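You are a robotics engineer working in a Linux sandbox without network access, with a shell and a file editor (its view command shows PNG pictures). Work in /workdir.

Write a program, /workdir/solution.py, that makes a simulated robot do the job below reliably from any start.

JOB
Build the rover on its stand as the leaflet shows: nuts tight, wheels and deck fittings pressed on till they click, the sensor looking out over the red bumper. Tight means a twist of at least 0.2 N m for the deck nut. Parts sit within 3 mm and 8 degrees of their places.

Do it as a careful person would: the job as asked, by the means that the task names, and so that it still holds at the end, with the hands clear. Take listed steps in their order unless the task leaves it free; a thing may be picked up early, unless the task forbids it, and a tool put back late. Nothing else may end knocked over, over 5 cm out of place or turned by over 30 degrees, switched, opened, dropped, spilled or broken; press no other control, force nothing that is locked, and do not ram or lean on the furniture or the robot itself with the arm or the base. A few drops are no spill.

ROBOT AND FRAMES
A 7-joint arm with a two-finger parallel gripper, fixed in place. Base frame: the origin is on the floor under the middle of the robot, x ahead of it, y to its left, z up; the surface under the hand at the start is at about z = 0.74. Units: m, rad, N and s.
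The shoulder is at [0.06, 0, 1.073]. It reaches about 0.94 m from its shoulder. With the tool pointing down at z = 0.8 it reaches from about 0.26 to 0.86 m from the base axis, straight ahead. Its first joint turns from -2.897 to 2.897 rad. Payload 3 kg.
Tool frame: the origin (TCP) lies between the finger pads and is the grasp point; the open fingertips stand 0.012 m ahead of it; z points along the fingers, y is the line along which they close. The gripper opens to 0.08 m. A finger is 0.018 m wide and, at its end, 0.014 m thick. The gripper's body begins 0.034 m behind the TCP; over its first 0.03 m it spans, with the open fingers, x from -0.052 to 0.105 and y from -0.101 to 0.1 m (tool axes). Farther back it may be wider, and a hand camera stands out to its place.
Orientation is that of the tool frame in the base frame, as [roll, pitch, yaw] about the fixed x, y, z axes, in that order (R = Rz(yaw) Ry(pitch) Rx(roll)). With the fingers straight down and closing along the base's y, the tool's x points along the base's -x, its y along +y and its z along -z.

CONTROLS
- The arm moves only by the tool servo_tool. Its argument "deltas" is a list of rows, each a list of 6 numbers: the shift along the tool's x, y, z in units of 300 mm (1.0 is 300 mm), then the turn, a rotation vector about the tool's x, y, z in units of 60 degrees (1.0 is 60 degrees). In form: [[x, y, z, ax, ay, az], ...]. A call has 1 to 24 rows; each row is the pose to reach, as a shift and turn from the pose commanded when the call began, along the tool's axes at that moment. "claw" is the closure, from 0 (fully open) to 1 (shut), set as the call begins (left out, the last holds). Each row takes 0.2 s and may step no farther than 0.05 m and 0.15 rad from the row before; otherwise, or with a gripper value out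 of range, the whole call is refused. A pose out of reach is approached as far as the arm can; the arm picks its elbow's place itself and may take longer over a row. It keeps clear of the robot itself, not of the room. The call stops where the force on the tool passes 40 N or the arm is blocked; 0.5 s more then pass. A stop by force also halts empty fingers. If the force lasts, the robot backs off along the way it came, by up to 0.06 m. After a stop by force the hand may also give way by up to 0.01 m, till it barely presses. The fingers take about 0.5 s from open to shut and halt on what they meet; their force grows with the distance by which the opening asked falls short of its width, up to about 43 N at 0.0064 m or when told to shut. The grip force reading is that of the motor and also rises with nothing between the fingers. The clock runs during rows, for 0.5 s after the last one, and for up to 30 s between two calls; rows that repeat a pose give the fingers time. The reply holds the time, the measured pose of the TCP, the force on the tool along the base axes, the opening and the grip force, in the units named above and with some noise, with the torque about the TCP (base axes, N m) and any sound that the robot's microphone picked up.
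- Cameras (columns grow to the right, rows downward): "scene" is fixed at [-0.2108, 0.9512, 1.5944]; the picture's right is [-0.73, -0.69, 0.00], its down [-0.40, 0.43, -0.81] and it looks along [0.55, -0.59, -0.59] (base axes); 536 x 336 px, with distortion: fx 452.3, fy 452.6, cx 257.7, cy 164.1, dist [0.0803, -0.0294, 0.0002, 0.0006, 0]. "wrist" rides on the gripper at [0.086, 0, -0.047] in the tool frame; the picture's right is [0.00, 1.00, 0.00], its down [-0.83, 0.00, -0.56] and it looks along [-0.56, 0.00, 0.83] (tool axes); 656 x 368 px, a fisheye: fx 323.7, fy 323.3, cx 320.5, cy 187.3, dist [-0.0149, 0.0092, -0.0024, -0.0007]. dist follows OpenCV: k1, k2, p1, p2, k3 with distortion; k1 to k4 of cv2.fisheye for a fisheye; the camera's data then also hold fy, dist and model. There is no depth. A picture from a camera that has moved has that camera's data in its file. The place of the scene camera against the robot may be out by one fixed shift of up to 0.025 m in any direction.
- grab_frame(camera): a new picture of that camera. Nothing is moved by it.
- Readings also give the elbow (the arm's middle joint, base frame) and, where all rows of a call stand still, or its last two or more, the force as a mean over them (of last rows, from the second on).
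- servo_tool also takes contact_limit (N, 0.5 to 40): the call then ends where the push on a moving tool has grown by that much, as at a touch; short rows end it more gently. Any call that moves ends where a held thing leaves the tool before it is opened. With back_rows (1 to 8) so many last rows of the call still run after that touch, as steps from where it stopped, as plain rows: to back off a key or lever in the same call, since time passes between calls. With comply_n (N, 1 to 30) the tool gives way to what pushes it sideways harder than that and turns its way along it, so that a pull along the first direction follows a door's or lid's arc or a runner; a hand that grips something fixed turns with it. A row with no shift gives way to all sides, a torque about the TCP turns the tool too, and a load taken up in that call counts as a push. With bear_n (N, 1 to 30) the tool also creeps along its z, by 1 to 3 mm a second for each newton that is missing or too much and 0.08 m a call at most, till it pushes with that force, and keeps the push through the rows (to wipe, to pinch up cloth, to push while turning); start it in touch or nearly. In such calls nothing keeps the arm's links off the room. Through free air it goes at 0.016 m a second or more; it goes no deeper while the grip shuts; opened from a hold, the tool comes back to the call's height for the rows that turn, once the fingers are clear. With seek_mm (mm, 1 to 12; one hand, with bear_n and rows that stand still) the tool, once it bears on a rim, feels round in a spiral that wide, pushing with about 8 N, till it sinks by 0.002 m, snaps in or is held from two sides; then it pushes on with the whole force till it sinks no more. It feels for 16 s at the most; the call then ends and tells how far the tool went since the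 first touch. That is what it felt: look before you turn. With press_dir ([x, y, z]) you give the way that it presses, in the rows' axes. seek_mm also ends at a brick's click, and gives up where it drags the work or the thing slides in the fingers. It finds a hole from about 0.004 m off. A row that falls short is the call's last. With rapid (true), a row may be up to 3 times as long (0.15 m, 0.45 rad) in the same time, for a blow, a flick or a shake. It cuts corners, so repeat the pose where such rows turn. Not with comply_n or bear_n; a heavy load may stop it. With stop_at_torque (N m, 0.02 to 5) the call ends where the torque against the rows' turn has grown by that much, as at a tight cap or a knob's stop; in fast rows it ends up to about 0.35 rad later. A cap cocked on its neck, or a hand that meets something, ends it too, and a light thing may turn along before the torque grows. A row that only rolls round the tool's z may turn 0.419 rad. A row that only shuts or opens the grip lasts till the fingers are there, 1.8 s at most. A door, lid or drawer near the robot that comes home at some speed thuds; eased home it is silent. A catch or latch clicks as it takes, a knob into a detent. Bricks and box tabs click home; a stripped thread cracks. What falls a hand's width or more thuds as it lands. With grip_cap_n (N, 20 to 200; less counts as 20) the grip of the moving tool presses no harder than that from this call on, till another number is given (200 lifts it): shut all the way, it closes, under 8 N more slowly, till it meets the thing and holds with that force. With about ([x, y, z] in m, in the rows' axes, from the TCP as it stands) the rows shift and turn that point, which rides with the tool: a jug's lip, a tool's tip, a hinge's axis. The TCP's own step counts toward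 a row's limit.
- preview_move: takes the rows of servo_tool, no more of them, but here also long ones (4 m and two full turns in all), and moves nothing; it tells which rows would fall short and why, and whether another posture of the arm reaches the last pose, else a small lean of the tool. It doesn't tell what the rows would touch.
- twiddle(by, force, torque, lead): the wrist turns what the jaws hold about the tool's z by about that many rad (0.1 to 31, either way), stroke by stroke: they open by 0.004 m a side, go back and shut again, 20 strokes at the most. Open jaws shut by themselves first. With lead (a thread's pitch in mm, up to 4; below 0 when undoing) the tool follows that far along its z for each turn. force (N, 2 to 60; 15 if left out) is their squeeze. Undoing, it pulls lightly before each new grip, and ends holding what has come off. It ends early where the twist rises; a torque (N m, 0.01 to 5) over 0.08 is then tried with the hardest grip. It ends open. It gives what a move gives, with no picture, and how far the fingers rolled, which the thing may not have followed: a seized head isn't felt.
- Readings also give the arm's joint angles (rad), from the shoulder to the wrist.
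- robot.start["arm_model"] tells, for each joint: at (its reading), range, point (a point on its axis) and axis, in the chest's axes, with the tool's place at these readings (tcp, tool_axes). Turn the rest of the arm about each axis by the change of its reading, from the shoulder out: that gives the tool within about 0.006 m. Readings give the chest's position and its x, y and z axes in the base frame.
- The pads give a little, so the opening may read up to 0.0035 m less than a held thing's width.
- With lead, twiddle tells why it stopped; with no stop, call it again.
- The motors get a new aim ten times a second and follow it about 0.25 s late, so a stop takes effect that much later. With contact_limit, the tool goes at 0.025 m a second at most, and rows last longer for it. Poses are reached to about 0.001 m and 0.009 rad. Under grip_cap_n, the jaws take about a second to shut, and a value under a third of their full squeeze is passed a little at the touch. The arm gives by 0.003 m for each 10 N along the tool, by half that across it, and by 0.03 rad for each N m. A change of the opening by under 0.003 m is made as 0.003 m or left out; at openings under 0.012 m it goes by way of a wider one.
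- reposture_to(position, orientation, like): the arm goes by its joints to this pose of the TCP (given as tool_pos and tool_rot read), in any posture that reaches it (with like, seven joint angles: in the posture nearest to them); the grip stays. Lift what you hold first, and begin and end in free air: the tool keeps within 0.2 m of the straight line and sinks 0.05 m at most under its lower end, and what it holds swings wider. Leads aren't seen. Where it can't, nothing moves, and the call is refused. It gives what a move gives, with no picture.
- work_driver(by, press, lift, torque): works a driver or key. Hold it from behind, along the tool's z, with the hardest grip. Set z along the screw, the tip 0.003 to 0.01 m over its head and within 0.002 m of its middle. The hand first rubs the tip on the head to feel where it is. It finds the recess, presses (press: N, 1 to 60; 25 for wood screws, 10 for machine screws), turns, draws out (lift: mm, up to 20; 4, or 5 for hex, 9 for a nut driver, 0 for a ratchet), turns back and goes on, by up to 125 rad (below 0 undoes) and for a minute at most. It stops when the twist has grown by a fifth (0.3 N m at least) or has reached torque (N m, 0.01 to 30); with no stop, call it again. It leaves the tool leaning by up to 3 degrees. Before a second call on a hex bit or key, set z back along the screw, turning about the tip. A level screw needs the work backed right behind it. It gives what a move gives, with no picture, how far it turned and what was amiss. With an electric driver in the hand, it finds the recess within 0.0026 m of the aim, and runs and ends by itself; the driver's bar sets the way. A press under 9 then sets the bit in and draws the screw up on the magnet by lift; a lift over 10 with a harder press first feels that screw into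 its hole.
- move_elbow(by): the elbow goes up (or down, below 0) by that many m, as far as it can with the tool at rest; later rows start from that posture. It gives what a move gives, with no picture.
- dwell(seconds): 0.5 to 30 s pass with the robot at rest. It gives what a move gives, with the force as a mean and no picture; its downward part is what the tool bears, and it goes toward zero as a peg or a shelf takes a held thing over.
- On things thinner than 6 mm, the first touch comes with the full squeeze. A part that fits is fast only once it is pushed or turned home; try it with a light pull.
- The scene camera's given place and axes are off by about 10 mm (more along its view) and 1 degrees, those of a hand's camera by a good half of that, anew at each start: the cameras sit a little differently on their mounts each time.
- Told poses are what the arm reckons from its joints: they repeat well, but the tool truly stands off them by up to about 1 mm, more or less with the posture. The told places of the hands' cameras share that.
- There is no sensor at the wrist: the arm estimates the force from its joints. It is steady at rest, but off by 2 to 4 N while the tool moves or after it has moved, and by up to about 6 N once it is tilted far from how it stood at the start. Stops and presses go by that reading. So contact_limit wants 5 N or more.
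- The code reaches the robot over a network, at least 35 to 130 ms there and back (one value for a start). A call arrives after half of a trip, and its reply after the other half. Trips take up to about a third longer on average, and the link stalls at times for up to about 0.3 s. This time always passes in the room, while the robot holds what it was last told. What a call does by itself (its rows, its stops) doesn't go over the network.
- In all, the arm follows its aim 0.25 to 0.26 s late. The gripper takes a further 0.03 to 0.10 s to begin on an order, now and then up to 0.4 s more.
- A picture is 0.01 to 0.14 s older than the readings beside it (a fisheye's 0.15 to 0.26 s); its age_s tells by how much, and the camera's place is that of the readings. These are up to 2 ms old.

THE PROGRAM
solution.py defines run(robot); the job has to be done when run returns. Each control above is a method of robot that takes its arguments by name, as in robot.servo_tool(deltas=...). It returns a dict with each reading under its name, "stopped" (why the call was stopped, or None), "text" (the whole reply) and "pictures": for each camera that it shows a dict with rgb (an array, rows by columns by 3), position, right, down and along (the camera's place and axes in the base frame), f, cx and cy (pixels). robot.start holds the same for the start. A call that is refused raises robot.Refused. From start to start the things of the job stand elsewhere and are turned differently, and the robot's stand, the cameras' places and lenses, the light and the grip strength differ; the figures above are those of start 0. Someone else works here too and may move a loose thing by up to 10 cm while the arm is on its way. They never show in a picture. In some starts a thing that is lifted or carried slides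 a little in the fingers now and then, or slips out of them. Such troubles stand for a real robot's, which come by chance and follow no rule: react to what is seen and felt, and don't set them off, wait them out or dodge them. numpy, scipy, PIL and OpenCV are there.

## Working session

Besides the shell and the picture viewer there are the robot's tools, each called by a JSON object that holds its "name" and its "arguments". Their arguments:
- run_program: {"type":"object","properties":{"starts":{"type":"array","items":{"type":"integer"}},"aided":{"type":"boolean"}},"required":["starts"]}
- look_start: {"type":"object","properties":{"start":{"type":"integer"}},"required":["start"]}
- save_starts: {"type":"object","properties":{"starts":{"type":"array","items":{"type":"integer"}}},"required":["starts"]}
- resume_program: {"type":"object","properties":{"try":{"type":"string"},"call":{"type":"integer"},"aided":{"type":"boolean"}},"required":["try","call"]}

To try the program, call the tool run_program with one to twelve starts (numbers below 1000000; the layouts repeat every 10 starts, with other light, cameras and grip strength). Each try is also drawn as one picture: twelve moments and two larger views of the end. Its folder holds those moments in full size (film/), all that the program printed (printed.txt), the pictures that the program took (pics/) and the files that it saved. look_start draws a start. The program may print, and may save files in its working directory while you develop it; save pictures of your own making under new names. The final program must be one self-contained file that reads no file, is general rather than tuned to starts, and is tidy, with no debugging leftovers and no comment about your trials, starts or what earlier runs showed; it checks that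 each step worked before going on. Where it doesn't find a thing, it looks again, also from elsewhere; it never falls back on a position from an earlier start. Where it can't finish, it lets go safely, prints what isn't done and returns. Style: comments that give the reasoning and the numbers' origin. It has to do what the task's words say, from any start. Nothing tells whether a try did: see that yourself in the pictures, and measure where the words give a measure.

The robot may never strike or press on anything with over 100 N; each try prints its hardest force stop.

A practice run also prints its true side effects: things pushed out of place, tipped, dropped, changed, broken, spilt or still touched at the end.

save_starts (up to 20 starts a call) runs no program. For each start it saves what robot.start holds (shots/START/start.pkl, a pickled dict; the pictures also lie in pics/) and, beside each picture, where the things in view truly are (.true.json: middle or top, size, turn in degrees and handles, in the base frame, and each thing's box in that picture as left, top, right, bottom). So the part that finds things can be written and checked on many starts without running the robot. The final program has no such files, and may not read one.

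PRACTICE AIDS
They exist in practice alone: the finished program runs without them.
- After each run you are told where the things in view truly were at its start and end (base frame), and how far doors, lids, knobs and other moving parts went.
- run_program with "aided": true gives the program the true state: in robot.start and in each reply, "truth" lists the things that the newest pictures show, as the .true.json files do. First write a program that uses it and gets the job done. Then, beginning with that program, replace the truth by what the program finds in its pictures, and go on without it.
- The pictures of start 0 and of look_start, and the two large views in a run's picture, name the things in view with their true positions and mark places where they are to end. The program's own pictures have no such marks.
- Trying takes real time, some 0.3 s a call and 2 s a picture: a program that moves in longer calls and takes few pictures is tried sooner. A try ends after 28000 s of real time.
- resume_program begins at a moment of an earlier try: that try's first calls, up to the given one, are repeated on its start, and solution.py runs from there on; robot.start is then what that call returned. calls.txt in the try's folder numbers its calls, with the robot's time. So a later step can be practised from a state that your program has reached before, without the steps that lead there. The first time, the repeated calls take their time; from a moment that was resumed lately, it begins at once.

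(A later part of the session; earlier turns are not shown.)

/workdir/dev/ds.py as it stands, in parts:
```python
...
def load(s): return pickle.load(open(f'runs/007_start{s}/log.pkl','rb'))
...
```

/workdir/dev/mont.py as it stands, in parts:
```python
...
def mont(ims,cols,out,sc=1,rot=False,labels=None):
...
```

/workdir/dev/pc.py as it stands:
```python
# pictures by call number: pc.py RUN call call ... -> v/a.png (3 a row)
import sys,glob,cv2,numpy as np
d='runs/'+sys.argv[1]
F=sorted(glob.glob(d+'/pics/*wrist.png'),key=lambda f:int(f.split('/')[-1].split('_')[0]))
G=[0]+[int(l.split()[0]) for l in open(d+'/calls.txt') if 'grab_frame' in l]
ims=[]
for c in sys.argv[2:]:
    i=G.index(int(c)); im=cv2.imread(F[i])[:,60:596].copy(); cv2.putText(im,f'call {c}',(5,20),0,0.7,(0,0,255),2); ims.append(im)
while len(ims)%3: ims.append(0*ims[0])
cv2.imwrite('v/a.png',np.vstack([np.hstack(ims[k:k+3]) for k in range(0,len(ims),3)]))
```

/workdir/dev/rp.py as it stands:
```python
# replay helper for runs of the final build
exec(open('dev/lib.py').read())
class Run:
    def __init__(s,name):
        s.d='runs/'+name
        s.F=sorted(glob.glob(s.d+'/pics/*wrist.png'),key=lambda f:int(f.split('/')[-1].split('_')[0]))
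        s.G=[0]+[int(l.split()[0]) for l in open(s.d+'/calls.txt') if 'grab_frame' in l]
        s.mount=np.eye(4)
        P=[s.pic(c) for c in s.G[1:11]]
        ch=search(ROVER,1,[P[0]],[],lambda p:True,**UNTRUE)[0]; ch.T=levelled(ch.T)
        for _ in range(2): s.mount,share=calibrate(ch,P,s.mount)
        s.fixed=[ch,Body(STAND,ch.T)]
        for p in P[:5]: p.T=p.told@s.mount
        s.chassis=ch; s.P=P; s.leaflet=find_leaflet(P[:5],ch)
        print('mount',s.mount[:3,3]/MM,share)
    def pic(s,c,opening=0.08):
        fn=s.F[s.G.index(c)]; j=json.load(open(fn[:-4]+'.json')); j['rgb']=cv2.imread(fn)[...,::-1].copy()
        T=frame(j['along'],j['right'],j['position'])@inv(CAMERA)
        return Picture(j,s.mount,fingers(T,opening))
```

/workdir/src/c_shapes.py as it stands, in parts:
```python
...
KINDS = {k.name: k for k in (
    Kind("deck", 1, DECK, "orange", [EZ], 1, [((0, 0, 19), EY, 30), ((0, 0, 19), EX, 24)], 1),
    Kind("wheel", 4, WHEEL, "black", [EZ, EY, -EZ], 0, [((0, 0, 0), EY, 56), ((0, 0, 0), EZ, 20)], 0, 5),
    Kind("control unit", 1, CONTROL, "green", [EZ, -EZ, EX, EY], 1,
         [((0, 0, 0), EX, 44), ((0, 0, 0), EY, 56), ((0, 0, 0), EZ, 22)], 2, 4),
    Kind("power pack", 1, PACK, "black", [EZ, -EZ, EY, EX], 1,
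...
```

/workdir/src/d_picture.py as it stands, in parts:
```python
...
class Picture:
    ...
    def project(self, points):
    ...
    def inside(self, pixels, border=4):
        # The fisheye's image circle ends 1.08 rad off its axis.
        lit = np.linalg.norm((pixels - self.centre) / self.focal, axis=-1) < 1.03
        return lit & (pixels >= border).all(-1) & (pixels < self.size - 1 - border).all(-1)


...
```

{"name": "run_program", "arguments": {"starts": [31222,31888,40010,40121,40232,40343,40454,40565,40676,40787,40898,40909]}}

```text
start 31222: the program ran to its end; ended at 1139 s after 422 calls; force stops 0; side effects: none; picture: runs/024_start31222/film.png
truly, at the start (base frame, m): power pack middle [0.13, 0.767, 0.749], turned -38.0 degrees; drive motor middle [0.263, 0.573, 0.751], turned 67.0 degrees; drive motor middle [0.142, 0.53, 0.751], turned -139.0 degrees; drive motor middle [0.231, 0.338, 0.751], turned 8.0 degrees; drive motor middle [0.191, 0.452, 0.751], turned -120.0 degrees; rover deck middle [0.455, 0.351, 0.75], turned -51.0 degrees; spacer middle [0.352, 0.61, 0.751], turned 51.0 degrees; spacer middle [0.058, 0.515, 0.751], turned 60.0 degrees; rover wheel middle [-0.009, 0.636, 0.773], turned 32.0 degrees; rover wheel middle [0.501, 0.211, 0.773], turned 19.0 degrees; rover wheel middle [0.076, 0.688, 0.773], turned 32.0 degrees; rover wheel middle [0.596, 0.244, 0.773], turned 19.0 degrees; deck nut middle [0.743, 0.354, 0.747], turned -77.0 degrees; beacon light middle [0.447, 0.49, 0.748], turned 56.0 degrees; deck nut middle [0.322, 0.169, 0.747], turned -85.0 degrees; beacon light middle [0.477, 0.115, 0.748], turned -139.0 degrees
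truly, at the end (base frame, m): drive motor middle [0.275, 0.456, 0.805], turned 43.0 degrees; drive motor middle [0.331, 0.51, 0.805], turned -136.0 degrees; drive motor middle [0.341, 0.387, 0.805], turned 44.0 degrees; drive motor middle [0.398, 0.441, 0.805], turned -136.0 degrees; rover deck middle [0.327, 0.441, 0.826], turned -46.0 degrees; rover wheel middle [-0.009, 0.636, 0.773], turned 32.0 degrees; rover wheel middle [0.501, 0.211, 0.773], turned 19.0 degrees; rover wheel middle [0.076, 0.688, 0.773], turned 32.0 degrees; rover wheel middle [0.596, 0.244, 0.773], turned 19.0 degrees; deck nut middle [0.374, 0.485, 0.827], turned -77.0 degrees; beacon light middle [0.188, 0.64, 0.748], turned 91.0 degrees; deck nut middle [0.464, 0.31, 0.753], turned -79.0 degrees; beacon light middle [0.477, 0.115, 0.748], turned -139.0 degrees; control unit middle [0.339, 0.255, 0.751], turned -36.0 degrees; distance sensor middle [0.402, 0.193, 0.751], turned -123.0 degrees; rover chassis middle [0.336, 0.449, 0.812], turned -46.0 degrees
Trying again, because the deck is not where it was.
Trying again, because the nut does not sit on its seat.
Trying again, because the nut did not come along.
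Giving up, because a nut is nowhere to be seen.
Not fitted: nut, wheel, wheel, wheel, wheel, control unit, beacon, beacon, sensor.

start 31888: the program ran to its end; ended at 1577 s after 600 calls; force stops 0; side effects: none; picture: runs/024_start31888/film.png
truly, at the start (base frame, m): power pack middle [0.441, 0.665, 0.749], turned 124.0 degrees; drive motor middle [0.375, 0.698, 0.751], turned 54.0 degrees; drive motor middle [0.193, 0.602, 0.751], turned -170.0 degrees; drive motor middle [0.28, 0.527, 0.751], turned 55.0 degrees; drive motor middle [0.268, 0.696, 0.751], turned -168.0 degrees; rover deck middle [0.489, 0.43, 0.75], turned -56.0 degrees; spacer middle [0.468, 0.621, 0.751], turned -112.0 degrees; spacer middle [0.106, 0.611, 0.751], turned -47.0 degrees; rover wheel middle [0.048, 0.7, 0.773], turned 26.0 degrees; rover wheel middle [0.569, 0.264, 0.773], turned 77.0 degrees; rover wheel middle [0.138, 0.744, 0.773], turned 26.0 degrees; rover wheel middle [0.592, 0.361, 0.773], turned 77.0 degrees; deck nut middle [0.746, 0.304, 0.747], turned 37.0 degrees; beacon light middle [0.479, 0.242, 0.748], turned 170.0 degrees; deck nut middle [0.54, 0.13, 0.747], turned -53.0 degrees; beacon light middle [0.638, 0.226, 0.748], turned 122.0 degrees
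truly, at the end (base frame, m): rover deck middle [0.398, 0.51, 0.826], turned -45.0 degrees; rover wheel middle [0.401, 0.607, 0.805], turned 49.0 degrees; rover wheel middle [0.412, 0.431, 0.805], turned 49.0 degrees; rover wheel middle [0.319, 0.525, 0.805], turned 50.0 degrees; rover wheel middle [0.494, 0.513, 0.805], turned 49.0 degrees; deck nut middle [0.443, 0.556, 0.827], turned -11.0 degrees; beacon light middle [0.366, 0.425, 0.832], turned 121.0 degrees; deck nut middle [0.37, 0.482, 0.827], turned -32.0 degrees; beacon light middle [0.312, 0.479, 0.832], turned 30.0 degrees; control unit middle [0.406, 0.519, 0.831], turned 135.0 degrees; distance sensor middle [0.338, 0.451, 0.843], turned -45.0 degrees; rover chassis middle [0.407, 0.519, 0.812], turned -45.0 degrees; leaflet middle [0.665, 0.722, 0.873], turned -52.0 degrees; wheel cradle middle [0.581, 0.313, 0.745], turned -13.0 degrees
Trying again, because the power pack is not where it was.
Trying again, because the motor did not come along.
Trying again, because the part slipped out.
Trying again, because the part slipped out.
Trying again, because the control unit is not where it was.
Trying again, because the beacon is not where it was.
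The rover is built.

start 40010: the program ran to its end; ended at 1202 s after 408 calls; force stops 0; side effects: none; picture: runs/024_start40010/film.png
truly, at the start (base frame, m): power pack middle [0.572, 0.292, 0.749], turned -106.0 degrees; drive motor middle [0.453, 0.334, 0.751], turned 4.0 degrees; drive motor middle [0.331, 0.385, 0.751], turned 172.0 degrees; drive motor middle [0.312, 0.313, 0.751], turned 19.0 degrees; drive motor middle [0.537, 0.397, 0.751], turned 173.0 degrees; rover deck middle [0.481, -0.001, 0.75], turned -89.0 degrees; spacer middle [0.448, 0.245, 0.751], turned -12.0 degrees; spacer middle [0.448, 0.537, 0.751], turned -49.0 degrees; rover wheel middle [0.524, 0.487, 0.773], turned 30.0 degrees; rover wheel middle [0.434, -0.176, 0.773], turned 8.0 degrees; rover wheel middle [0.61, 0.537, 0.773], turned 30.0 degrees; rover wheel middle [0.533, -0.163, 0.773], turned 8.0 degrees; deck nut middle [0.549, -0.097, 0.747], turned -8.0 degrees; beacon light middle [0.29, 0.238, 0.748], turned 14.0 degrees; deck nut middle [0.451, -0.256, 0.747], turned -37.0 degrees; beacon light middle [0.456, -0.106, 0.748], turned -161.0 degrees
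truly, at the end (base frame, m): drive motor middle [0.494, 0.132, 0.805], turned 179.0 degrees; drive motor middle [0.417, 0.132, 0.805], turned 0.0 degrees; rover deck middle [0.443, 0.18, 0.826], turned -90.0 degrees; rover wheel middle [0.514, 0.245, 0.805], turned 5.0 degrees; rover wheel middle [0.513, 0.114, 0.805], turned 4.0 degrees; rover wheel middle [0.398, 0.245, 0.805], turned 5.0 degrees; rover wheel middle [0.398, 0.114, 0.805], turned 5.0 degrees; deck nut middle [0.404, 0.18, 0.827], turned -81.0 degrees; beacon light middle [0.36, 0.142, 0.832], turned 100.0 degrees; deck nut middle [0.508, 0.18, 0.827], turned -66.0 degrees; beacon light middle [0.36, 0.218, 0.832], turned 110.0 degrees; control unit middle [0.455, 0.18, 0.831], turned 90.0 degrees; distance sensor middle [0.359, 0.18, 0.843], turned -91.0 degrees; rover chassis middle [0.456, 0.18, 0.812], turned -90.0 degrees; leaflet middle [0.769, 0.113, 0.873], turned -93.0 degrees; wheel cradle middle [0.485, -0.17, 0.745], turned -82.0 degrees
The rover is built.

start 40121: the program ran to its end; ended at 1340 s after 472 calls; force stops 0; side effects: none; picture: runs/024_start40121/film.png
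truly, at the start (base frame, m): power pack middle [0.582, 0.344, 0.749], turned -161.0 degrees; drive motor middle [0.557, 0.225, 0.751], turned 40.0 degrees; drive motor middle [0.314, 0.163, 0.751], turned -130.0 degrees; drive motor middle [0.439, 0.157, 0.751], turned 31.0 degrees; drive motor middle [0.473, 0.314, 0.751], turned -135.0 degrees; rover deck middle [0.795, -0.036, 0.75], turned -49.0 degrees; spacer middle [0.625, 0.254, 0.751], turned -176.0 degrees; spacer middle [0.497, 0.44, 0.751], turned 172.0 degrees; rover wheel middle [0.317, 0.282, 0.773], turned 60.0 degrees; rover wheel middle [0.834, -0.151, 0.773], turned 50.0 degrees; rover wheel middle [0.366, 0.368, 0.773], turned 60.0 degrees; rover wheel middle [0.898, -0.075, 0.773], turned 50.0 degrees; deck nut middle [0.723, 0.088, 0.747], turned -68.0 degrees; beacon light middle [0.575, -0.076, 0.748], turned 98.0 degrees; deck nut middle [0.647, 0.014, 0.747], turned 143.0 degrees; beacon light middle [0.556, -0.023, 0.748], turned -130.0 degrees
truly, at the end (base frame, m): drive motor middle [0.612, 0.157, 0.805], turned -136.0 degrees; drive motor middle [0.557, 0.103, 0.805], turned 44.0 degrees; rover deck middle [0.61, 0.087, 0.826], turned -46.0 degrees; rover wheel middle [0.531, 0.103, 0.805], turned 48.0 degrees; rover wheel middle [0.706, 0.089, 0.805], turned -151.0 degrees; rover wheel middle [0.614, 0.183, 0.805], turned 49.0 degrees; rover wheel middle [0.623, 0.008, 0.805], turned 49.0 degrees; deck nut middle [0.655, 0.132, 0.827], turned -126.0 degrees; beacon light middle [0.524, 0.057, 0.832], turned -130.0 degrees; deck nut middle [0.581, 0.059, 0.827], turned 74.0 degrees; beacon light middle [0.577, 0.002, 0.832], turned -130.0 degrees; control unit middle [0.619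, 0.096, 0.831], turned 134.0 degrees; distance sensor middle [0.549, 0.029, 0.843], turned -46.0 degrees; rover chassis middle [0.618, 0.096, 0.812], turned -46.0 degrees; leaflet middle [0.902, 0.236, 0.873], turned -42.0 degrees; wheel cradle middle [0.865, -0.114, 0.745], turned -40.0 degrees
Trying again, because the part slipped out.
Trying again, because the part slipped out.
The rover is built.

start 40232: the program ran to its end; ended at 1115 s after 404 calls; force stops 0; side effects: none; picture: runs/024_start40232/film.png
truly, at the start (base frame, m): power pack middle [0.13, 0.767, 0.749], turned -38.0 degrees; drive motor middle [0.263, 0.573, 0.751], turned 67.0 degrees; drive motor middle [0.142, 0.53, 0.751], turned -139.0 degrees; drive motor middle [0.231, 0.338, 0.751], turned 8.0 degrees; drive motor middle [0.191, 0.452, 0.751], turned -120.0 degrees; rover deck middle [0.455, 0.351, 0.75], turned -51.0 degrees; spacer middle [0.352, 0.61, 0.751], turned 51.0 degrees; spacer middle [0.058, 0.515, 0.751], turned 60.0 degrees; rover wheel middle [-0.009, 0.636, 0.773], turned 32.0 degrees; rover wheel middle [0.501, 0.211, 0.773], turned 19.0 degrees; rover wheel middle [0.076, 0.688, 0.773], turned 32.0 degrees; rover wheel middle [0.596, 0.244, 0.773], turned 19.0 degrees; deck nut middle [0.743, 0.354, 0.747], turned -77.0 degrees; beacon light middle [0.447, 0.49, 0.748], turned 56.0 degrees; deck nut middle [0.322, 0.169, 0.747], turned -85.0 degrees; beacon light middle [0.477, 0.115, 0.748], turned -139.0 degrees
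truly, at the end (base frame, m): drive motor middle [0.342, 0.387, 0.805], turned 44.0 degrees; rover deck middle [0.327, 0.441, 0.826], turned -46.0 degrees; rover wheel middle [0.248, 0.456, 0.805], turned 50.0 degrees; rover wheel middle [0.34, 0.361, 0.805], turned 49.0 degrees; rover wheel middle [0.332, 0.537, 0.805], turned 49.0 degrees; rover wheel middle [0.424, 0.442, 0.805], turned 49.0 degrees; deck nut middle [0.373, 0.485, 0.827], turned -71.0 degrees; beacon light middle [0.241, 0.411, 0.832], turned 29.0 degrees; deck nut middle [0.298, 0.413, 0.827], turned -73.0 degrees; beacon light middle [0.293, 0.356, 0.832], turned 73.0 degrees; control unit middle [0.336, 0.449, 0.831], turned -46.0 degrees; distance sensor middle [0.266, 0.383, 0.843], turned -46.0 degrees; rover chassis middle [0.336, 0.449, 0.812], turned -46.0 degrees; leaflet middle [0.559, 0.654, 0.873], turned -31.0 degrees; wheel cradle middle [0.546, 0.226, 0.745], turned -71.0 degrees
Trying again, because the beacon is not where it was.
The rover is built.

start 40343: the program ran to its end; ended at 1325 s after 462 calls; force stops 0; side effects: none; picture: runs/024_start40343/film.png
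truly, at the start (base frame, m): power pack middle [0.401, 0.656, 0.749], turned 73.0 degrees; drive motor middle [0.305, 0.609, 0.751], turned 45.0 degrees; drive motor middle [0.218, 0.603, 0.751], turned -149.0 degrees; drive motor middle [0.33, 0.545, 0.751], turned 42.0 degrees; drive motor middle [0.276, 0.699, 0.751], turned -154.0 degrees; rover deck middle [0.473, 0.332, 0.75], turned -139.0 degrees; spacer middle [0.467, 0.744, 0.751], turned 75.0 degrees; spacer middle [0.488, 0.608, 0.751], turned 13.0 degrees; rover wheel middle [0.119, 0.714, 0.773], turned 69.0 degrees; rover wheel middle [0.657, 0.264, 0.773], turned 52.0 degrees; rover wheel middle [0.154, 0.808, 0.773], turned 69.0 degrees; rover wheel middle [0.718, 0.343, 0.773], turned 52.0 degrees; deck nut middle [0.67, 0.476, 0.747], turned -112.0 degrees; beacon light middle [0.214, 0.529, 0.748], turned -124.0 degrees; deck nut middle [0.261, 0.482, 0.747], turned -157.0 degrees; beacon light middle [0.55, 0.219, 0.748], turned 172.0 degrees
truly, at the end (base frame, m): rover deck middle [0.398, 0.513, 0.826], turned -46.0 degrees; rover wheel middle [0.319, 0.527, 0.805], turned 49.0 degrees; rover wheel middle [0.494, 0.513, 0.805], turned 49.0 degrees; rover wheel middle [0.403, 0.608, 0.805], turned 46.0 degrees; rover wheel middle [0.411, 0.433, 0.805], turned 49.0 degrees; deck nut middle [0.444, 0.556, 0.827], turned -118.0 degrees; beacon light middle [0.312, 0.482, 0.832], turned 145.0 degrees; deck nut middle [0.369, 0.484, 0.827], turned 152.0 degrees; beacon light middle [0.365, 0.428, 0.832], turned 16.0 degrees; control unit middle [0.407, 0.521, 0.831], turned 134.0 degrees; distance sensor middle [0.338, 0.454, 0.843], turned -46.0 degrees; rover chassis middle [0.407,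 0.52, 0.812], turned -46.0 degrees; leaflet middle [0.643, 0.767, 0.873], turned -45.0 degrees
Trying again, because the spacer is not where it was.
Trying again, because the nut does not sit on its seat.
Trying again, because the control unit did not come along.
The rover is built.

start 40454: the program ran to its end; ended at 1193 s after 415 calls; force stops 0; side effects: none; picture: runs/024_start40454/film.png
truly, at the start (base frame, m): power pack middle [0.277, 0.768, 0.749], turned -45.0 degrees; drive motor middle [0.365, 0.562, 0.751], turned 66.0 degrees; drive motor middle [0.172, 0.579, 0.751], turned -160.0 degrees; drive motor middle [0.283, 0.382, 0.751], turned 20.0 degrees; drive motor middle [0.257, 0.525, 0.751], turned -110.0 degrees; rover deck middle [0.546, 0.367, 0.75], turned -44.0 degrees; spacer middle [0.307, 0.457, 0.751], turned -35.0 degrees; spacer middle [0.244, 0.628, 0.751], turned -83.0 degrees; rover wheel middle [0.036, 0.666, 0.773], turned 18.0 degrees; rover wheel middle [0.649, 0.274, 0.773], turned 40.0 degrees; rover wheel middle [0.131, 0.697, 0.773], turned 18.0 degrees; rover wheel middle [0.726, 0.338, 0.773], turned 40.0 degrees; deck nut middle [0.216, 0.417, 0.747], turned -79.0 degrees; beacon light middle [0.525, 0.11, 0.748], turned -18.0 degrees; deck nut middle [0.483, 0.169, 0.747], turned -129.0 degrees; beacon light middle [0.581, 0.105, 0.748], turned -115.0 degrees
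truly, at the end (base frame, m): rover deck middle [0.398, 0.44, 0.826], turned -44.0 degrees; rover wheel middle [0.4, 0.537, 0.805], turned 50.0 degrees; rover wheel middle [0.413, 0.362, 0.805], turned 51.0 degrees; rover wheel middle [0.319, 0.454, 0.805], turned 50.0 degrees; rover wheel middle [0.494, 0.445, 0.805], turned 50.0 degrees; deck nut middle [0.443, 0.486, 0.827], turned -139.0 degrees; beacon light middle [0.313, 0.407, 0.832], turned 104.0 degrees; deck nut middle [0.37, 0.412, 0.827], turned -114.0 degrees; beacon light middle [0.367, 0.354, 0.832], turned -176.0 degrees; control unit middle [0.407, 0.449, 0.831], turned 136.0 degrees; distance sensor middle [0.339, 0.38, 0.843], turned -44.0 degrees; rover chassis middle [0.407, 0.449, 0.812], turned -44.0 degrees; leaflet middle [0.558, 0.735, 0.873], turned -53.0 degrees; wheel cradle middle [0.684, 0.304, 0.745], turned -50.0 degrees
Trying again, because there is no way to take a nut.
Trying again, because the beacon is not where it was.
The rover is built.

start 40565: the program ran to its end; ended at 1317 s after 426 calls; force stops 0; side effects: none; picture: runs/024_start40565/film.png
truly, at the start (base frame, m): power pack middle [0.096, 0.677, 0.749], turned -34.0 degrees; drive motor middle [0.231, 0.622, 0.751], turned 37.0 degrees; drive motor middle [0.047, 0.612, 0.751], turned -134.0 degrees; drive motor middle [0.2, 0.521, 0.751], turned 46.0 degrees; drive motor middle [0.248, 0.751, 0.751], turned -160.0 degrees; rover deck middle [0.461, 0.4, 0.75], turned -53.0 degrees; spacer middle [0.156, 0.787, 0.751], turned 47.0 degrees; spacer middle [0.272, 0.546, 0.751], turned 69.0 degrees; rover wheel middle [0.016, 0.733, 0.773], turned 63.0 degrees; rover wheel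 middle [0.546, 0.287, 0.773], turned 16.0 degrees; rover wheel middle [0.061, 0.822, 0.773], turned 63.0 degrees; rover wheel middle [0.642, 0.315, 0.773], turned 16.0 degrees; deck nut middle [0.58, 0.52, 0.747], turned -23.0 degrees; beacon light middle [0.466, 0.131, 0.748], turned -61.0 degrees; deck nut middle [0.651, 0.209, 0.747], turned 18.0 degrees; beacon light middle [0.386, 0.632, 0.748], turned -171.0 degrees
truly, at the end (base frame, m): rover deck middle [0.328, 0.511, 0.826], turned -46.0 degrees; rover wheel middle [0.248, 0.526, 0.805], turned -159.0 degrees; rover wheel middle [0.34, 0.432, 0.805], turned 51.0 degrees; rover wheel middle [0.331, 0.607, 0.805], turned 46.0 degrees; rover wheel middle [0.423, 0.512, 0.805], turned 49.0 degrees; deck nut middle [0.298, 0.483, 0.827], turned 87.0 degrees; beacon light middle [0.242, 0.48, 0.833], turned 146.0 degrees; deck nut middle [0.373, 0.556, 0.827], turned 24.0 degrees; beacon light middle [0.295, 0.426, 0.833], turned 73.0 degrees; control unit middle [0.337, 0.519, 0.832], turned 135.0 degrees; distance sensor middle [0.268, 0.452, 0.844], turned -46.0 degrees; rover chassis middle [0.336, 0.519, 0.812], turned -46.0 degrees; leaflet middle [0.57, 0.722, 0.873], turned -46.0 degrees; wheel cradle middle [0.592, 0.3, 0.745], turned -74.0 degrees
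The rover is built.

start 40676: the program ran to its end; ended at 1065 s after 371 calls; force stops 1, the hardest at 40 N; side effects: none; picture: runs/024_start40676/film.png
truly, at the start (base frame, m): power pack middle [0.002, 0.695, 0.749], turned 105.0 degrees; drive motor middle [0.385, 0.57, 0.751], turned 34.0 degrees; drive motor middle [0.121, 0.495, 0.751], turned -136.0 degrees; drive motor middle [0.214, 0.497, 0.751], turned 61.0 degrees; drive motor middle [0.298, 0.464, 0.751], turned -100.0 degrees; rover deck middle [0.482, 0.368, 0.75], turned -46.0 degrees; spacer middle [0.268, 0.391, 0.751], turned -168.0 degrees; spacer middle [0.227, 0.85, 0.751], turned 121.0 degrees; rover wheel middle [0.106, 0.607, 0.773], turned 57.0 degrees; rover wheel middle [0.567, 0.204, 0.773], turned 42.0 degrees; rover wheel middle [0.16, 0.691, 0.773], turned 57.0 degrees; rover wheel middle [0.641, 0.271, 0.773], turned 42.0 degrees; deck nut middle [0.344, 0.283, 0.747], turned 127.0 degrees; beacon light middle [0.463, 0.588, 0.748], turned -44.0 degrees; deck nut middle [0.416, 0.238, 0.747], turned -170.0 degrees; beacon light middle [0.514, 0.083, 0.748], turned 3.0 degrees
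truly, at the end (base frame, m): rover deck middle [0.399, 0.44, 0.826], turned -45.0 degrees; rover wheel middle [0.402, 0.536, 0.805], turned 50.0 degrees; rover wheel middle [0.413, 0.361, 0.805], turned 50.0 degrees; rover wheel middle [0.32, 0.454, 0.805], turned 50.0 degrees; rover wheel middle [0.494, 0.442, 0.805], turned 49.0 degrees; deck nut middle [0.443, 0.485, 0.827], turned 89.0 degrees; beacon light middle [0.313, 0.408, 0.832], turned 161.0 degrees; deck nut middle [0.37, 0.411, 0.827], turned -166.0 degrees; beacon light middle [0.366, 0.354, 0.832], turned 91.0 degrees; control unit middle [0.407, 0.448, 0.831], turned 135.0 degrees; distance sensor middle [0.339, 0.38, 0.843], turned -45.0 degrees; rover chassis middle [0.407, 0.448, 0.812], turned -45.0 degrees; leaflet middle [0.543, 0.733, 0.873], turned -39.0 degrees; wheel cradle middle [0.605, 0.239, 0.745], turned -48.0 degrees; wheel cradle middle [0.133, 0.649, 0.745], turned -33.0 degrees
Trying again, because the arm was stopped on its way.
The rover is built.

start 40787: the program ran to its end; ended at 1238 s after 431 calls; force stops 0; side effects: none; picture: runs/024_start40787/film.png
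truly, at the start (base frame, m): power pack middle [0.427, 0.706, 0.749], turned -118.0 degrees; drive motor middle [0.377, 0.629, 0.751], turned 31.0 degrees; drive motor middle [0.219, 0.686, 0.751], turned -139.0 degrees; drive motor middle [0.3, 0.557, 0.751], turned 40.0 degrees; drive motor middle [0.327, 0.726, 0.751], turned -124.0 degrees; rover deck middle [0.594, 0.443, 0.75], turned -52.0 degrees; spacer middle [0.114, 0.769, 0.751], turned 41.0 degrees; spacer middle [0.21, 0.561, 0.751], turned -122.0 degrees; rover wheel middle [0.259, 0.768, 0.773], turned 50.0 degrees; rover wheel middle [0.655, 0.233, 0.773], turned 62.0 degrees; rover wheel middle [0.323, 0.845, 0.773], turned 50.0 degrees; rover wheel middle [0.702, 0.321, 0.773], turned 62.0 degrees; deck nut middle [0.697, 0.12, 0.747], turned -17.0 degrees; beacon light middle [0.893, 0.284, 0.748], turned 25.0 degrees; deck nut middle [0.362, 0.455, 0.747], turned 65.0 degrees; beacon light middle [0.465, 0.335, 0.748], turned 70.0 degrees
truly, at the end (base frame, m): rover deck middle [0.469, 0.512, 0.826], turned -45.0 degrees; rover wheel middle [0.471, 0.608, 0.805], turned 50.0 degrees; rover wheel middle [0.482, 0.433, 0.805], turned 49.0 degrees; rover wheel middle [0.39, 0.526, 0.805], turned 46.0 degrees; rover wheel middle [0.565, 0.515, 0.805], turned 50.0 degrees; deck nut middle [0.44, 0.483, 0.827], turned -14.0 degrees; beacon light middle [0.437, 0.426, 0.832], turned -2.0 degrees; deck nut middle [0.513, 0.557, 0.827], turned 20.0 degrees; beacon light middle [0.383, 0.48, 0.832], turned 107.0 degrees; control unit middle [0.477, 0.521, 0.831], turned 135.0 degrees; distance sensor middle [0.409, 0.452, 0.843], turned -45.0 degrees; rover chassis middle [0.477, 0.52, 0.812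], turned -45.0 degrees; leaflet middle [0.618, 0.808, 0.873], turned -37.0 degrees; wheel cradle middle [0.68, 0.277, 0.745], turned -28.0 degrees; wheel cradle middle [0.293, 0.807, 0.745], turned -40.0 degrees
The rover is built.

start 40898: the program ran to its end; ended at 1102 s after 376 calls; force stops 1, the hardest at 40 N; side effects: none; picture: runs/024_start40898/film.png
truly, at the start (base frame, m): power pack middle [0.441, 0.665, 0.749], turned 124.0 degrees; drive motor middle [0.375, 0.698, 0.751], turned 54.0 degrees; drive motor middle [0.193, 0.602, 0.751], turned -170.0 degrees; drive motor middle [0.28, 0.527, 0.751], turned 55.0 degrees; drive motor middle [0.268, 0.696, 0.751], turned -168.0 degrees; rover deck middle [0.489, 0.43, 0.75], turned -56.0 degrees; spacer middle [0.468, 0.621, 0.751], turned -112.0 degrees; spacer middle [0.106, 0.611, 0.751], turned -47.0 degrees; rover wheel middle [0.048, 0.7, 0.773], turned 26.0 degrees; rover wheel middle [0.569, 0.264, 0.773], turned 77.0 degrees; rover wheel middle [0.138, 0.744, 0.773], turned 26.0 degrees; rover wheel middle [0.592, 0.361, 0.773], turned 77.0 degrees; deck nut middle [0.746, 0.304, 0.747], turned 37.0 degrees; beacon light middle [0.479, 0.242, 0.748], turned 170.0 degrees; deck nut middle [0.54, 0.13, 0.747], turned -53.0 degrees; beacon light middle [0.638, 0.226, 0.748], turned 122.0 degrees
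truly, at the end (base frame, m): rover deck middle [0.398, 0.511, 0.826], turned -45.0 degrees; rover wheel middle [0.401, 0.607, 0.805], turned 50.0 degrees; rover wheel middle [0.411, 0.433, 0.805], turned 50.0 degrees; rover wheel middle [0.318, 0.526, 0.805], turned 49.0 degrees; rover wheel middle [0.493, 0.514, 0.805], turned 49.0 degrees; deck nut middle [0.442, 0.556, 0.827], turned 48.0 degrees; beacon light middle [0.366, 0.426, 0.832], turned 53.0 degrees; deck nut middle [0.369, 0.483, 0.827], turned -31.0 degrees; beacon light middle [0.312, 0.48, 0.832], turned -26.0 degrees; control unit middle [0.406, 0.52, 0.831], turned 134.0 degrees; distance sensor middle [0.338, 0.452, 0.843], turned -45.0 degrees; rover chassis middle [0.406, 0.52, 0.812], turned -45.0 degrees; leaflet middle [0.665, 0.722, 0.873], turned -52.0 degrees; wheel cradle middle [0.58, 0.309, 0.745], turned -13.0 degrees
Trying again, because there is no way to take a spacer.
The rover is built.

start 40909: the program ran to its end; ended at 1181 s after 421 calls; force stops 0; side effects: none; picture: runs/024_start40909/film.png
truly, at the start (base frame, m): power pack middle [0.519, 0.601, 0.749], turned -147.0 degrees; drive motor middle [0.393, 0.535, 0.751], turned 38.0 degrees; drive motor middle [0.24, 0.58, 0.751], turned -123.0 degrees; drive motor middle [0.291, 0.53, 0.751], turned 26.0 degrees; drive motor middle [0.34, 0.659, 0.751], turned -151.0 degrees; rover deck middle [0.666, 0.36, 0.75], turned 44.0 degrees; spacer middle [0.378, 0.385, 0.751], turned 111.0 degrees; spacer middle [0.244, 0.476, 0.751], turned 176.0 degrees; rover wheel middle [0.268, 0.691, 0.773], turned 58.0 degrees; rover wheel middle [0.592, 0.127, 0.773], turned 60.0 degrees; rover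 wheel middle [0.321, 0.776, 0.773], turned 58.0 degrees; rover wheel middle [0.642, 0.214, 0.773], turned 60.0 degrees; deck nut middle [0.676, 0.1, 0.747], turned 123.0 degrees; beacon light middle [0.752, 0.242, 0.748], turned 171.0 degrees; deck nut middle [0.614, 0.55, 0.747], turned 143.0 degrees; beacon light middle [0.781, 0.205, 0.748], turned -38.0 degrees
truly, at the end (base frame, m): rover deck middle [0.469, 0.44, 0.826], turned -44.0 degrees; rover wheel middle [0.47, 0.536, 0.805], turned 51.0 degrees; rover wheel middle [0.565, 0.445, 0.805], turned 51.0 degrees; rover wheel middle [0.39, 0.452, 0.805], turned 48.0 degrees; rover wheel middle [0.484, 0.361, 0.805], turned 51.0 degrees; deck nut middle [0.441, 0.411, 0.827], turned 71.0 degrees; beacon light middle [0.384, 0.407, 0.832], turned 35.0 degrees; deck nut middle [0.513, 0.486, 0.827], turned 28.0 degrees; beacon light middle [0.438, 0.354, 0.832], turned -59.0 degrees; control unit middle [0.477, 0.449, 0.831], turned 136.0 degrees; distance sensor middle [0.411, 0.38, 0.843], turned -45.0 degrees; rover chassis middle [0.477, 0.449, 0.812], turned -44.0 degrees; leaflet middle [0.713, 0.683, 0.873], turned -47.0 degrees; wheel cradle middle [0.616, 0.169, 0.745], turned -30.0 degrees; wheel cradle middle [0.297, 0.734, 0.745], turned -33.0 degrees
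Trying again, because the sensor is not where it was.
The rover is built.
```

```bash
cd /workdir; cp solution.py v/final_024.py; for r in 024_start31222 024_start40676 024_start40898; do echo $r; grep -v -E "^[0-9]+ [0-9.]+ (servo_tool|grab_frame)$" runs/$r/calls.txt | head -30; done; cut -c1-120 runs/024_start31222/calls.txt | sed -n 170,425p | awk '{printf "%s %s %s | ", $1,$2,substr($NF,1,4)} NR%9==0{print ""}'
```

```text
024_start31222
1 3.6 s servo_tool
2 4.4 s grab_frame
3 6.8 s servo_tool
4 7.5 s grab_frame
5 10.1 s servo_tool
6 10.8 s grab_frame
7 14.6 s servo_tool
8 15.6 s grab_frame
9 18.0 s servo_tool
10 18.8 s grab_frame
11 25.1 s servo_tool
12 25.9 s grab_frame
13 28.0 s servo_tool
14 28.7 s grab_frame
15 31.1 s servo_tool
16 31.9 s grab_frame
17 34.2 s servo_tool
18 35.0 s grab_frame
19 37.0 s servo_tool
20 37.8 s grab_frame
21 70.8 s servo_tool
22 71.5 s grab_frame
23 76.1 s servo_tool
24 76.8 s grab_frame
25 82.8 s servo_tool
26 84.0 s servo_tool
27 84.8 s grab_frame
28 96.5 s servo_tool
29 97.2 s grab_frame
30 100.5 s servo_tool
024_start40676
1 3.0 s servo_tool
2 3.8 s grab_frame
3 5.9 s servo_tool
4 6.6 s grab_frame
5 8.5 s servo_tool
6 9.2 s grab_frame
7 13.0 s servo_tool
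8 13.7 s grab_frame
9 15.4 s servo_tool
10 16.1 s grab_frame
11 21.8 s servo_tool
12 22.6 s grab_frame
13 24.8 s servo_tool
14 25.5 s grab_frame
15 27.9 s servo_tool
16 28.6 s grab_frame
17 31.0 s servo_tool
18 31.7 s grab_frame
19 33.9 s servo_tool
20 34.6 s grab_frame
21 59.1 s servo_tool
22 59.9 s grab_frame
23 65.1 s servo_tool
24 66.0 s servo_tool
25 66.8 s grab_frame
26 68.2 s servo_tool
27 69.0 s grab_frame
28 80.6 s servo_tool
29 81.9 s servo_tool
30 82.7 s grab_frame
024_start40898
1 3.2 s servo_tool
2 4.1 s grab_frame
3 6.6 s servo_tool
4 7.4 s grab_frame
5 9.4 s servo_tool
6 10.2 s grab_frame
7 13.7 s servo_tool
8 14.5 s grab_frame
9 16.3 s servo_tool
10 17.1 s grab_frame
11 23.1 s servo_tool
12 23.9 s grab_frame
13 26.3 s servo_tool
14 27.1 s grab_frame
15 29.6 s servo_tool
16 30.4 s grab_frame
17 32.9 s servo_tool
18 33.8 s grab_frame
19 36.0 s servo_tool
20 36.8 s grab_frame
21 63.6 s servo_tool
22 64.5 s grab_frame
23 67.0 s servo_tool
24 67.8 s grab_frame
25 78.8 s servo_tool
26 79.6 s grab_frame
27 83.2 s servo_tool
28 84.7 s servo_tool
29 86.4 s servo_tool
30 89.5 s servo_tool
170 365.4 serv | 171 366.1 grab | 172 369.9 serv | 173 370.7 grab | 174 373.9 serv | 175 374.9 serv | 176 376.4 serv | 177 382.3 serv | 178 383.5 serv | 
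179 384.3 grab | 180 385.2 serv | 181 387.2 serv | 182 388.4 serv | 183 390.2 serv | 184 390.9 serv | 185 453.2 twid | 186 513.4 twid | 187 561.7 twid | 
188 563.3 serv | 189 564.3 serv | 190 565.2 serv | 191 566.1 serv | 192 567.4 serv | 193 568.4 serv | 194 569.7 serv | 195 570.5 grab | 196 572.2 serv | 
197 572.9 grab | 198 575.4 serv | 199 576.2 grab | 200 580.7 serv | 201 581.5 grab | 202 584.1 serv | 203 584.9 grab | 204 587.4 serv | 205 588.1 grab | 
206 592.3 serv | 207 593.0 grab | 208 599.5 serv | 209 600.3 grab | 210 604.1 serv | 211 604.9 grab | 212 609.8 serv | 213 611.0 serv | 214 611.7 grab | 
215 620.4 serv | 216 623.6 serv | 217 624.5 serv | 218 625.7 serv | 219 626.5 serv | 220 691.9 twid | 221 693.4 serv | 222 694.4 serv | 223 695.4 serv | 
224 696.3 serv | 225 697.3 serv | 226 698.2 serv | 227 699.6 serv | 228 700.4 grab | 229 702.1 serv | 230 702.9 grab | 231 706.8 serv | 232 707.6 grab | 
233 710.9 serv | 234 711.8 serv | 235 713.4 serv | 236 716.5 serv | 237 718.1 serv | 238 719.9 serv | 239 720.7 serv | 240 721.7 serv | 241 723.0 serv | 
242 726.3 serv | 243 727.0 grab | 244 730.5 serv | 245 731.5 serv | 246 733.4 serv | 247 734.1 serv | 248 735.1 serv | 249 736.4 serv | 250 738.8 serv | 
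251 739.5 grab | 252 742.1 serv | 253 742.8 grab | 254 747.5 serv | 255 748.2 grab | 256 752.3 serv | 257 753.1 grab | 258 758.6 serv | 259 759.3 grab | 
260 762.7 serv | 261 763.5 grab | 262 766.9 serv | 263 767.6 grab | 264 772.7 serv | 265 776.5 serv | 266 777.2 grab | 267 783.4 serv | 268 784.4 serv | 
269 785.1 grab | 270 790.0 serv | 271 791.6 serv | 272 792.3 grab | 273 797.7 serv | 274 799.5 serv | 275 800.2 grab | 276 810.1 serv | 277 811.9 serv | 
278 812.6 grab | 279 815.7 serv | 280 816.4 grab | 281 821.2 serv | 282 821.9 serv | 283 822.7 grab | 284 830.8 serv | 285 832.4 serv | 286 833.1 grab | 
287 836.0 serv | 288 836.7 grab | 289 839.1 serv | 290 839.9 grab | 291 842.1 serv | 292 842.8 grab | 293 846.2 serv | 294 846.9 grab | 295 849.1 serv | 
296 849.8 grab | 297 852.4 serv | 298 853.1 grab | 299 855.4 serv | 300 856.3 grab | 301 858.8 serv | 302 859.7 grab | 303 861.8 serv | 304 862.5 grab | 
305 870.4 serv | 306 873.0 serv | 307 873.7 grab | 308 878.7 serv | 309 880.4 serv | 310 881.2 grab | 311 889.4 serv | 312 890.2 grab | 313 892.8 serv | 
314 893.6 grab | 315 896.1 serv | 316 896.9 grab | 317 899.2 serv | 318 899.9 grab | 319 902.6 serv | 320 903.3 grab | 321 905.5 serv | 322 906.3 grab | 
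323 908.9 serv | 324 909.7 grab | 325 912.1 serv | 326 912.9 grab | 327 916.3 serv | 328 917.0 grab | 329 919.4 serv | 330 920.1 grab | 331 925.1 serv | 
332 925.9 grab | 333 932.2 serv | 334 933.0 grab | 335 935.7 serv | 336 936.5 grab | 337 940.9 serv | 338 941.7 grab | 339 944.6 serv | 340 945.4 grab | 
341 950.2 serv | 342 951.0 grab | 343 953.7 serv | 344 954.5 grab | 345 959.3 serv | 346 960.1 grab | 347 966.3 serv | 348 967.1 grab | 349 970.3 serv | 
350 971.1 grab | 351 974.5 serv | 352 975.2 grab | 353 980.1 serv | 354 984.4 serv | 355 985.2 grab | 356 991.5 serv | 357 992.7 serv | 358 993.4 grab | 
359 998.3 serv | 360 999.9 serv | 361 1000.8 grab | 362 1005.8 serv | 363 1007.6 serv | 364 1008.3 grab | 365 1017.0 serv | 366 1018.7 serv | 367 1019.5 grab | 
368 1022.4 serv | 369 1023.2 grab | 370 1028.1 serv | 371 1028.9 grab | 372 1036.5 serv | 373 1038.0 serv | 374 1038.8 grab | 375 1040.9 serv | 376 1041.6 grab | 
377 1044.0 serv | 378 1044.8 grab | 379 1047.2 serv | 380 1047.9 grab | 381 1050.7 serv | 382 1051.4 grab | 383 1053.7 serv | 384 1054.4 grab | 385 1057.2 serv | 
386 1057.9 grab | 387 1060.2 serv | 388 1061.0 grab | 389 1063.6 serv | 390 1064.3 grab | 391 1067.6 serv | 392 1068.3 grab | 393 1076.3 serv | 394 1078.8 serv | 
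395 1079.7 grab | 396 1084.9 serv | 397 1086.0 serv | 398 1086.8 grab | 399 1094.8 serv | 400 1095.6 grab | 401 1098.3 serv | 402 1099.1 grab | 403 1102.2 serv | 
404 1103.0 grab | 405 1106.0 serv | 406 1106.7 grab | 407 1110.1 serv | 408 1110.8 grab | 409 1113.2 serv | 410 1114.0 grab | 411 1116.6 serv | 412 1117.4 grab | 
413 1120.3 serv | 414 1121.1 grab | 415 1123.8 serv | 416 1124.5 grab | 417 1126.7 serv | 418 1127.4 grab | 419 1132.1 serv | 420 1132.8 grab | 421 1138.0 serv | 
422 1138.8 grab | 
```

View /workdir/runs/024_start31222/film.png

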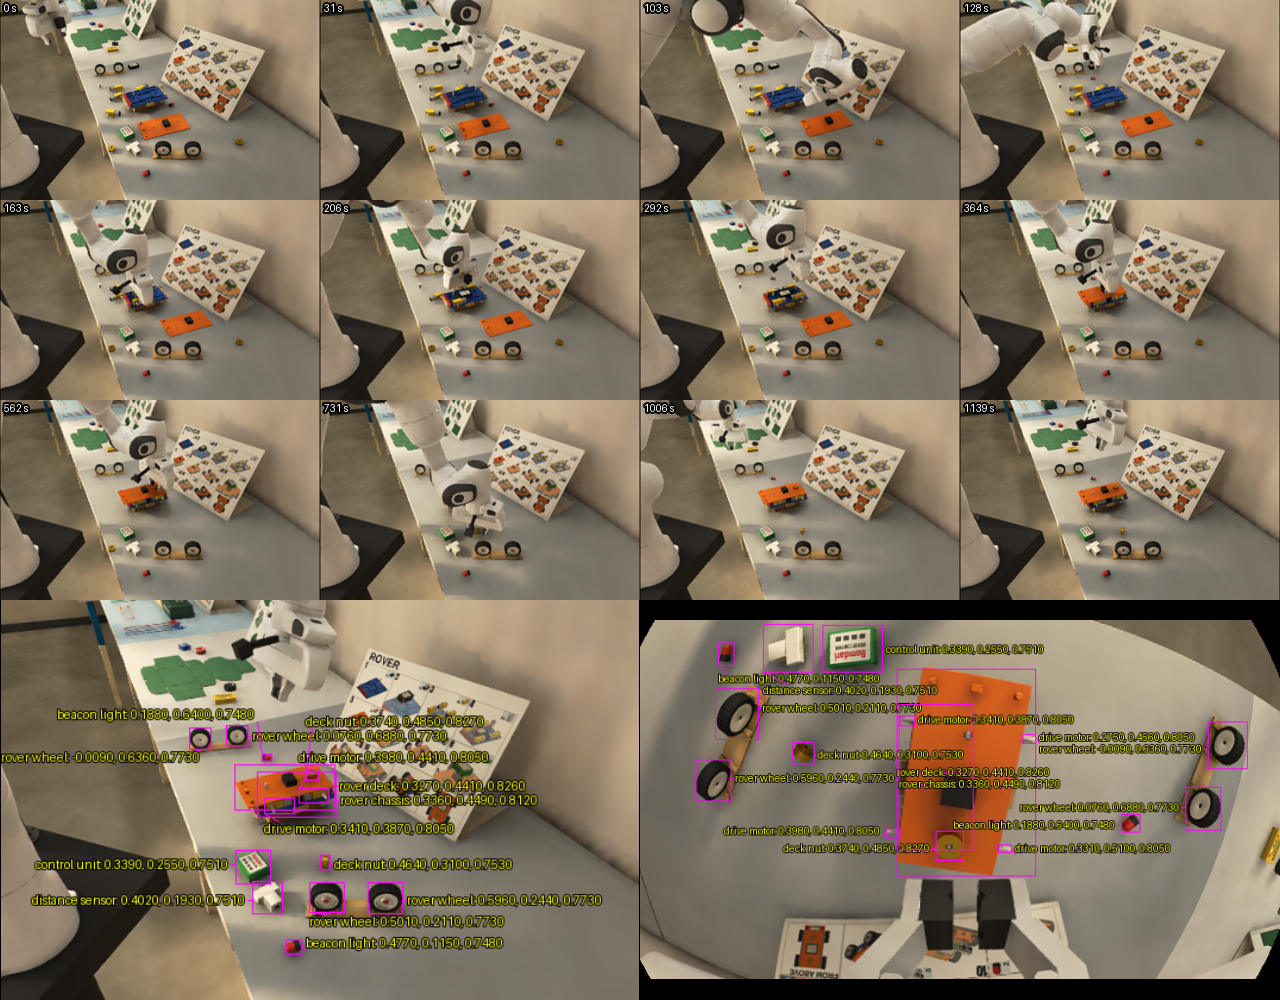

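```bash
cd /workdir && python3 dev/pc.py 024_start31222 195 197 199 201 232 243 251 253 255
```

```text
(no output)
```

View /workdir/v/a.png

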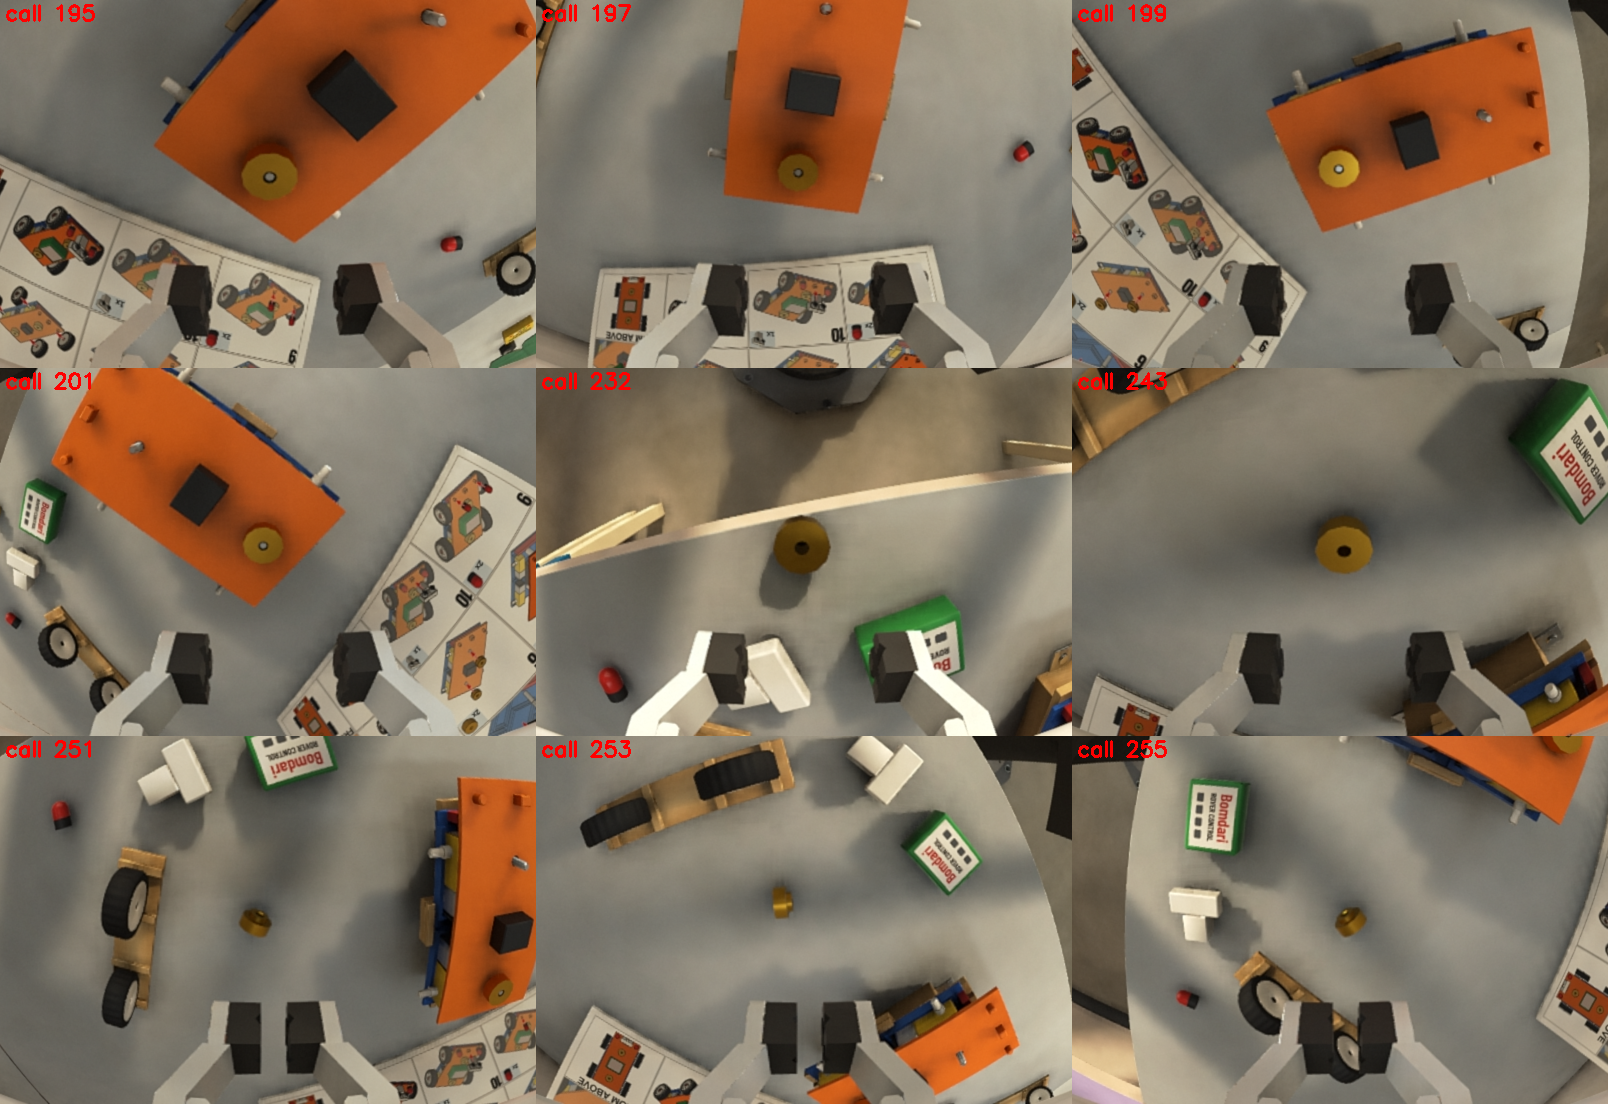

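```bash
cd /workdir && cat > dev/t57.py <<'EOF'
exec(open('dev/rp.py').read())
R=Run('024_start31222'); K=KINDS['nut']
spot=np.array([0.464,0.31,0.753]); ims=[]; L=[]
for c in R.G:
    if c<250: continue
    p=R.pic(c,0.01); u=p.project(spot); d=np.linalg.norm(p.eye-spot)
    if p.inside(u,30) and d<0.3:
        x,y=np.round(u).astype(int); r=26
        ims.append(cv2.resize(np.clip(p.rgb[y-r:y+r,x-r:x+r]*150,0,255).astype(np.uint8),None,fx=6,fy=6,interpolation=cv2.INTER_CUBIC)); L.append('%d d%.2f'%(c,d))
print(L); mont(ims[:20],5,'v/a.png',labels=L[:20])
EOF
OMP_NUM_THREADS=1 python3 dev/t57.py; python3 - <<'EOF'
import json
for t in json.load(open('/workdir/shots/31222/pics/000_scene.true.json')):
    if 'nut' in t.get('name',''): print(t)
EOF
```

```text
mount [-3.238  8.165 -3.692] 0.8836187628622368
['251 d0.27', '253 d0.26', '255 d0.27', '257 d0.18', '272 d0.18', '278 d0.18', '280 d0.19', '283 d0.18', '300 d0.26', '310 d0.18', '326 d0.27', '332 d0.18', '340 d0.18', '342 d0.18', '344 d0.18', '346 d0.18', '361 d0.19', '367 d0.19', '369 d0.19', '371 d0.18', '388 d0.26', '398 d0.19', '414 d0.27', '420 d0.18']Traceback (most recent call last):
  File "<stdin>", line 3, in <module>
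AttributeError: 'str' object has no attribute 'get'
```

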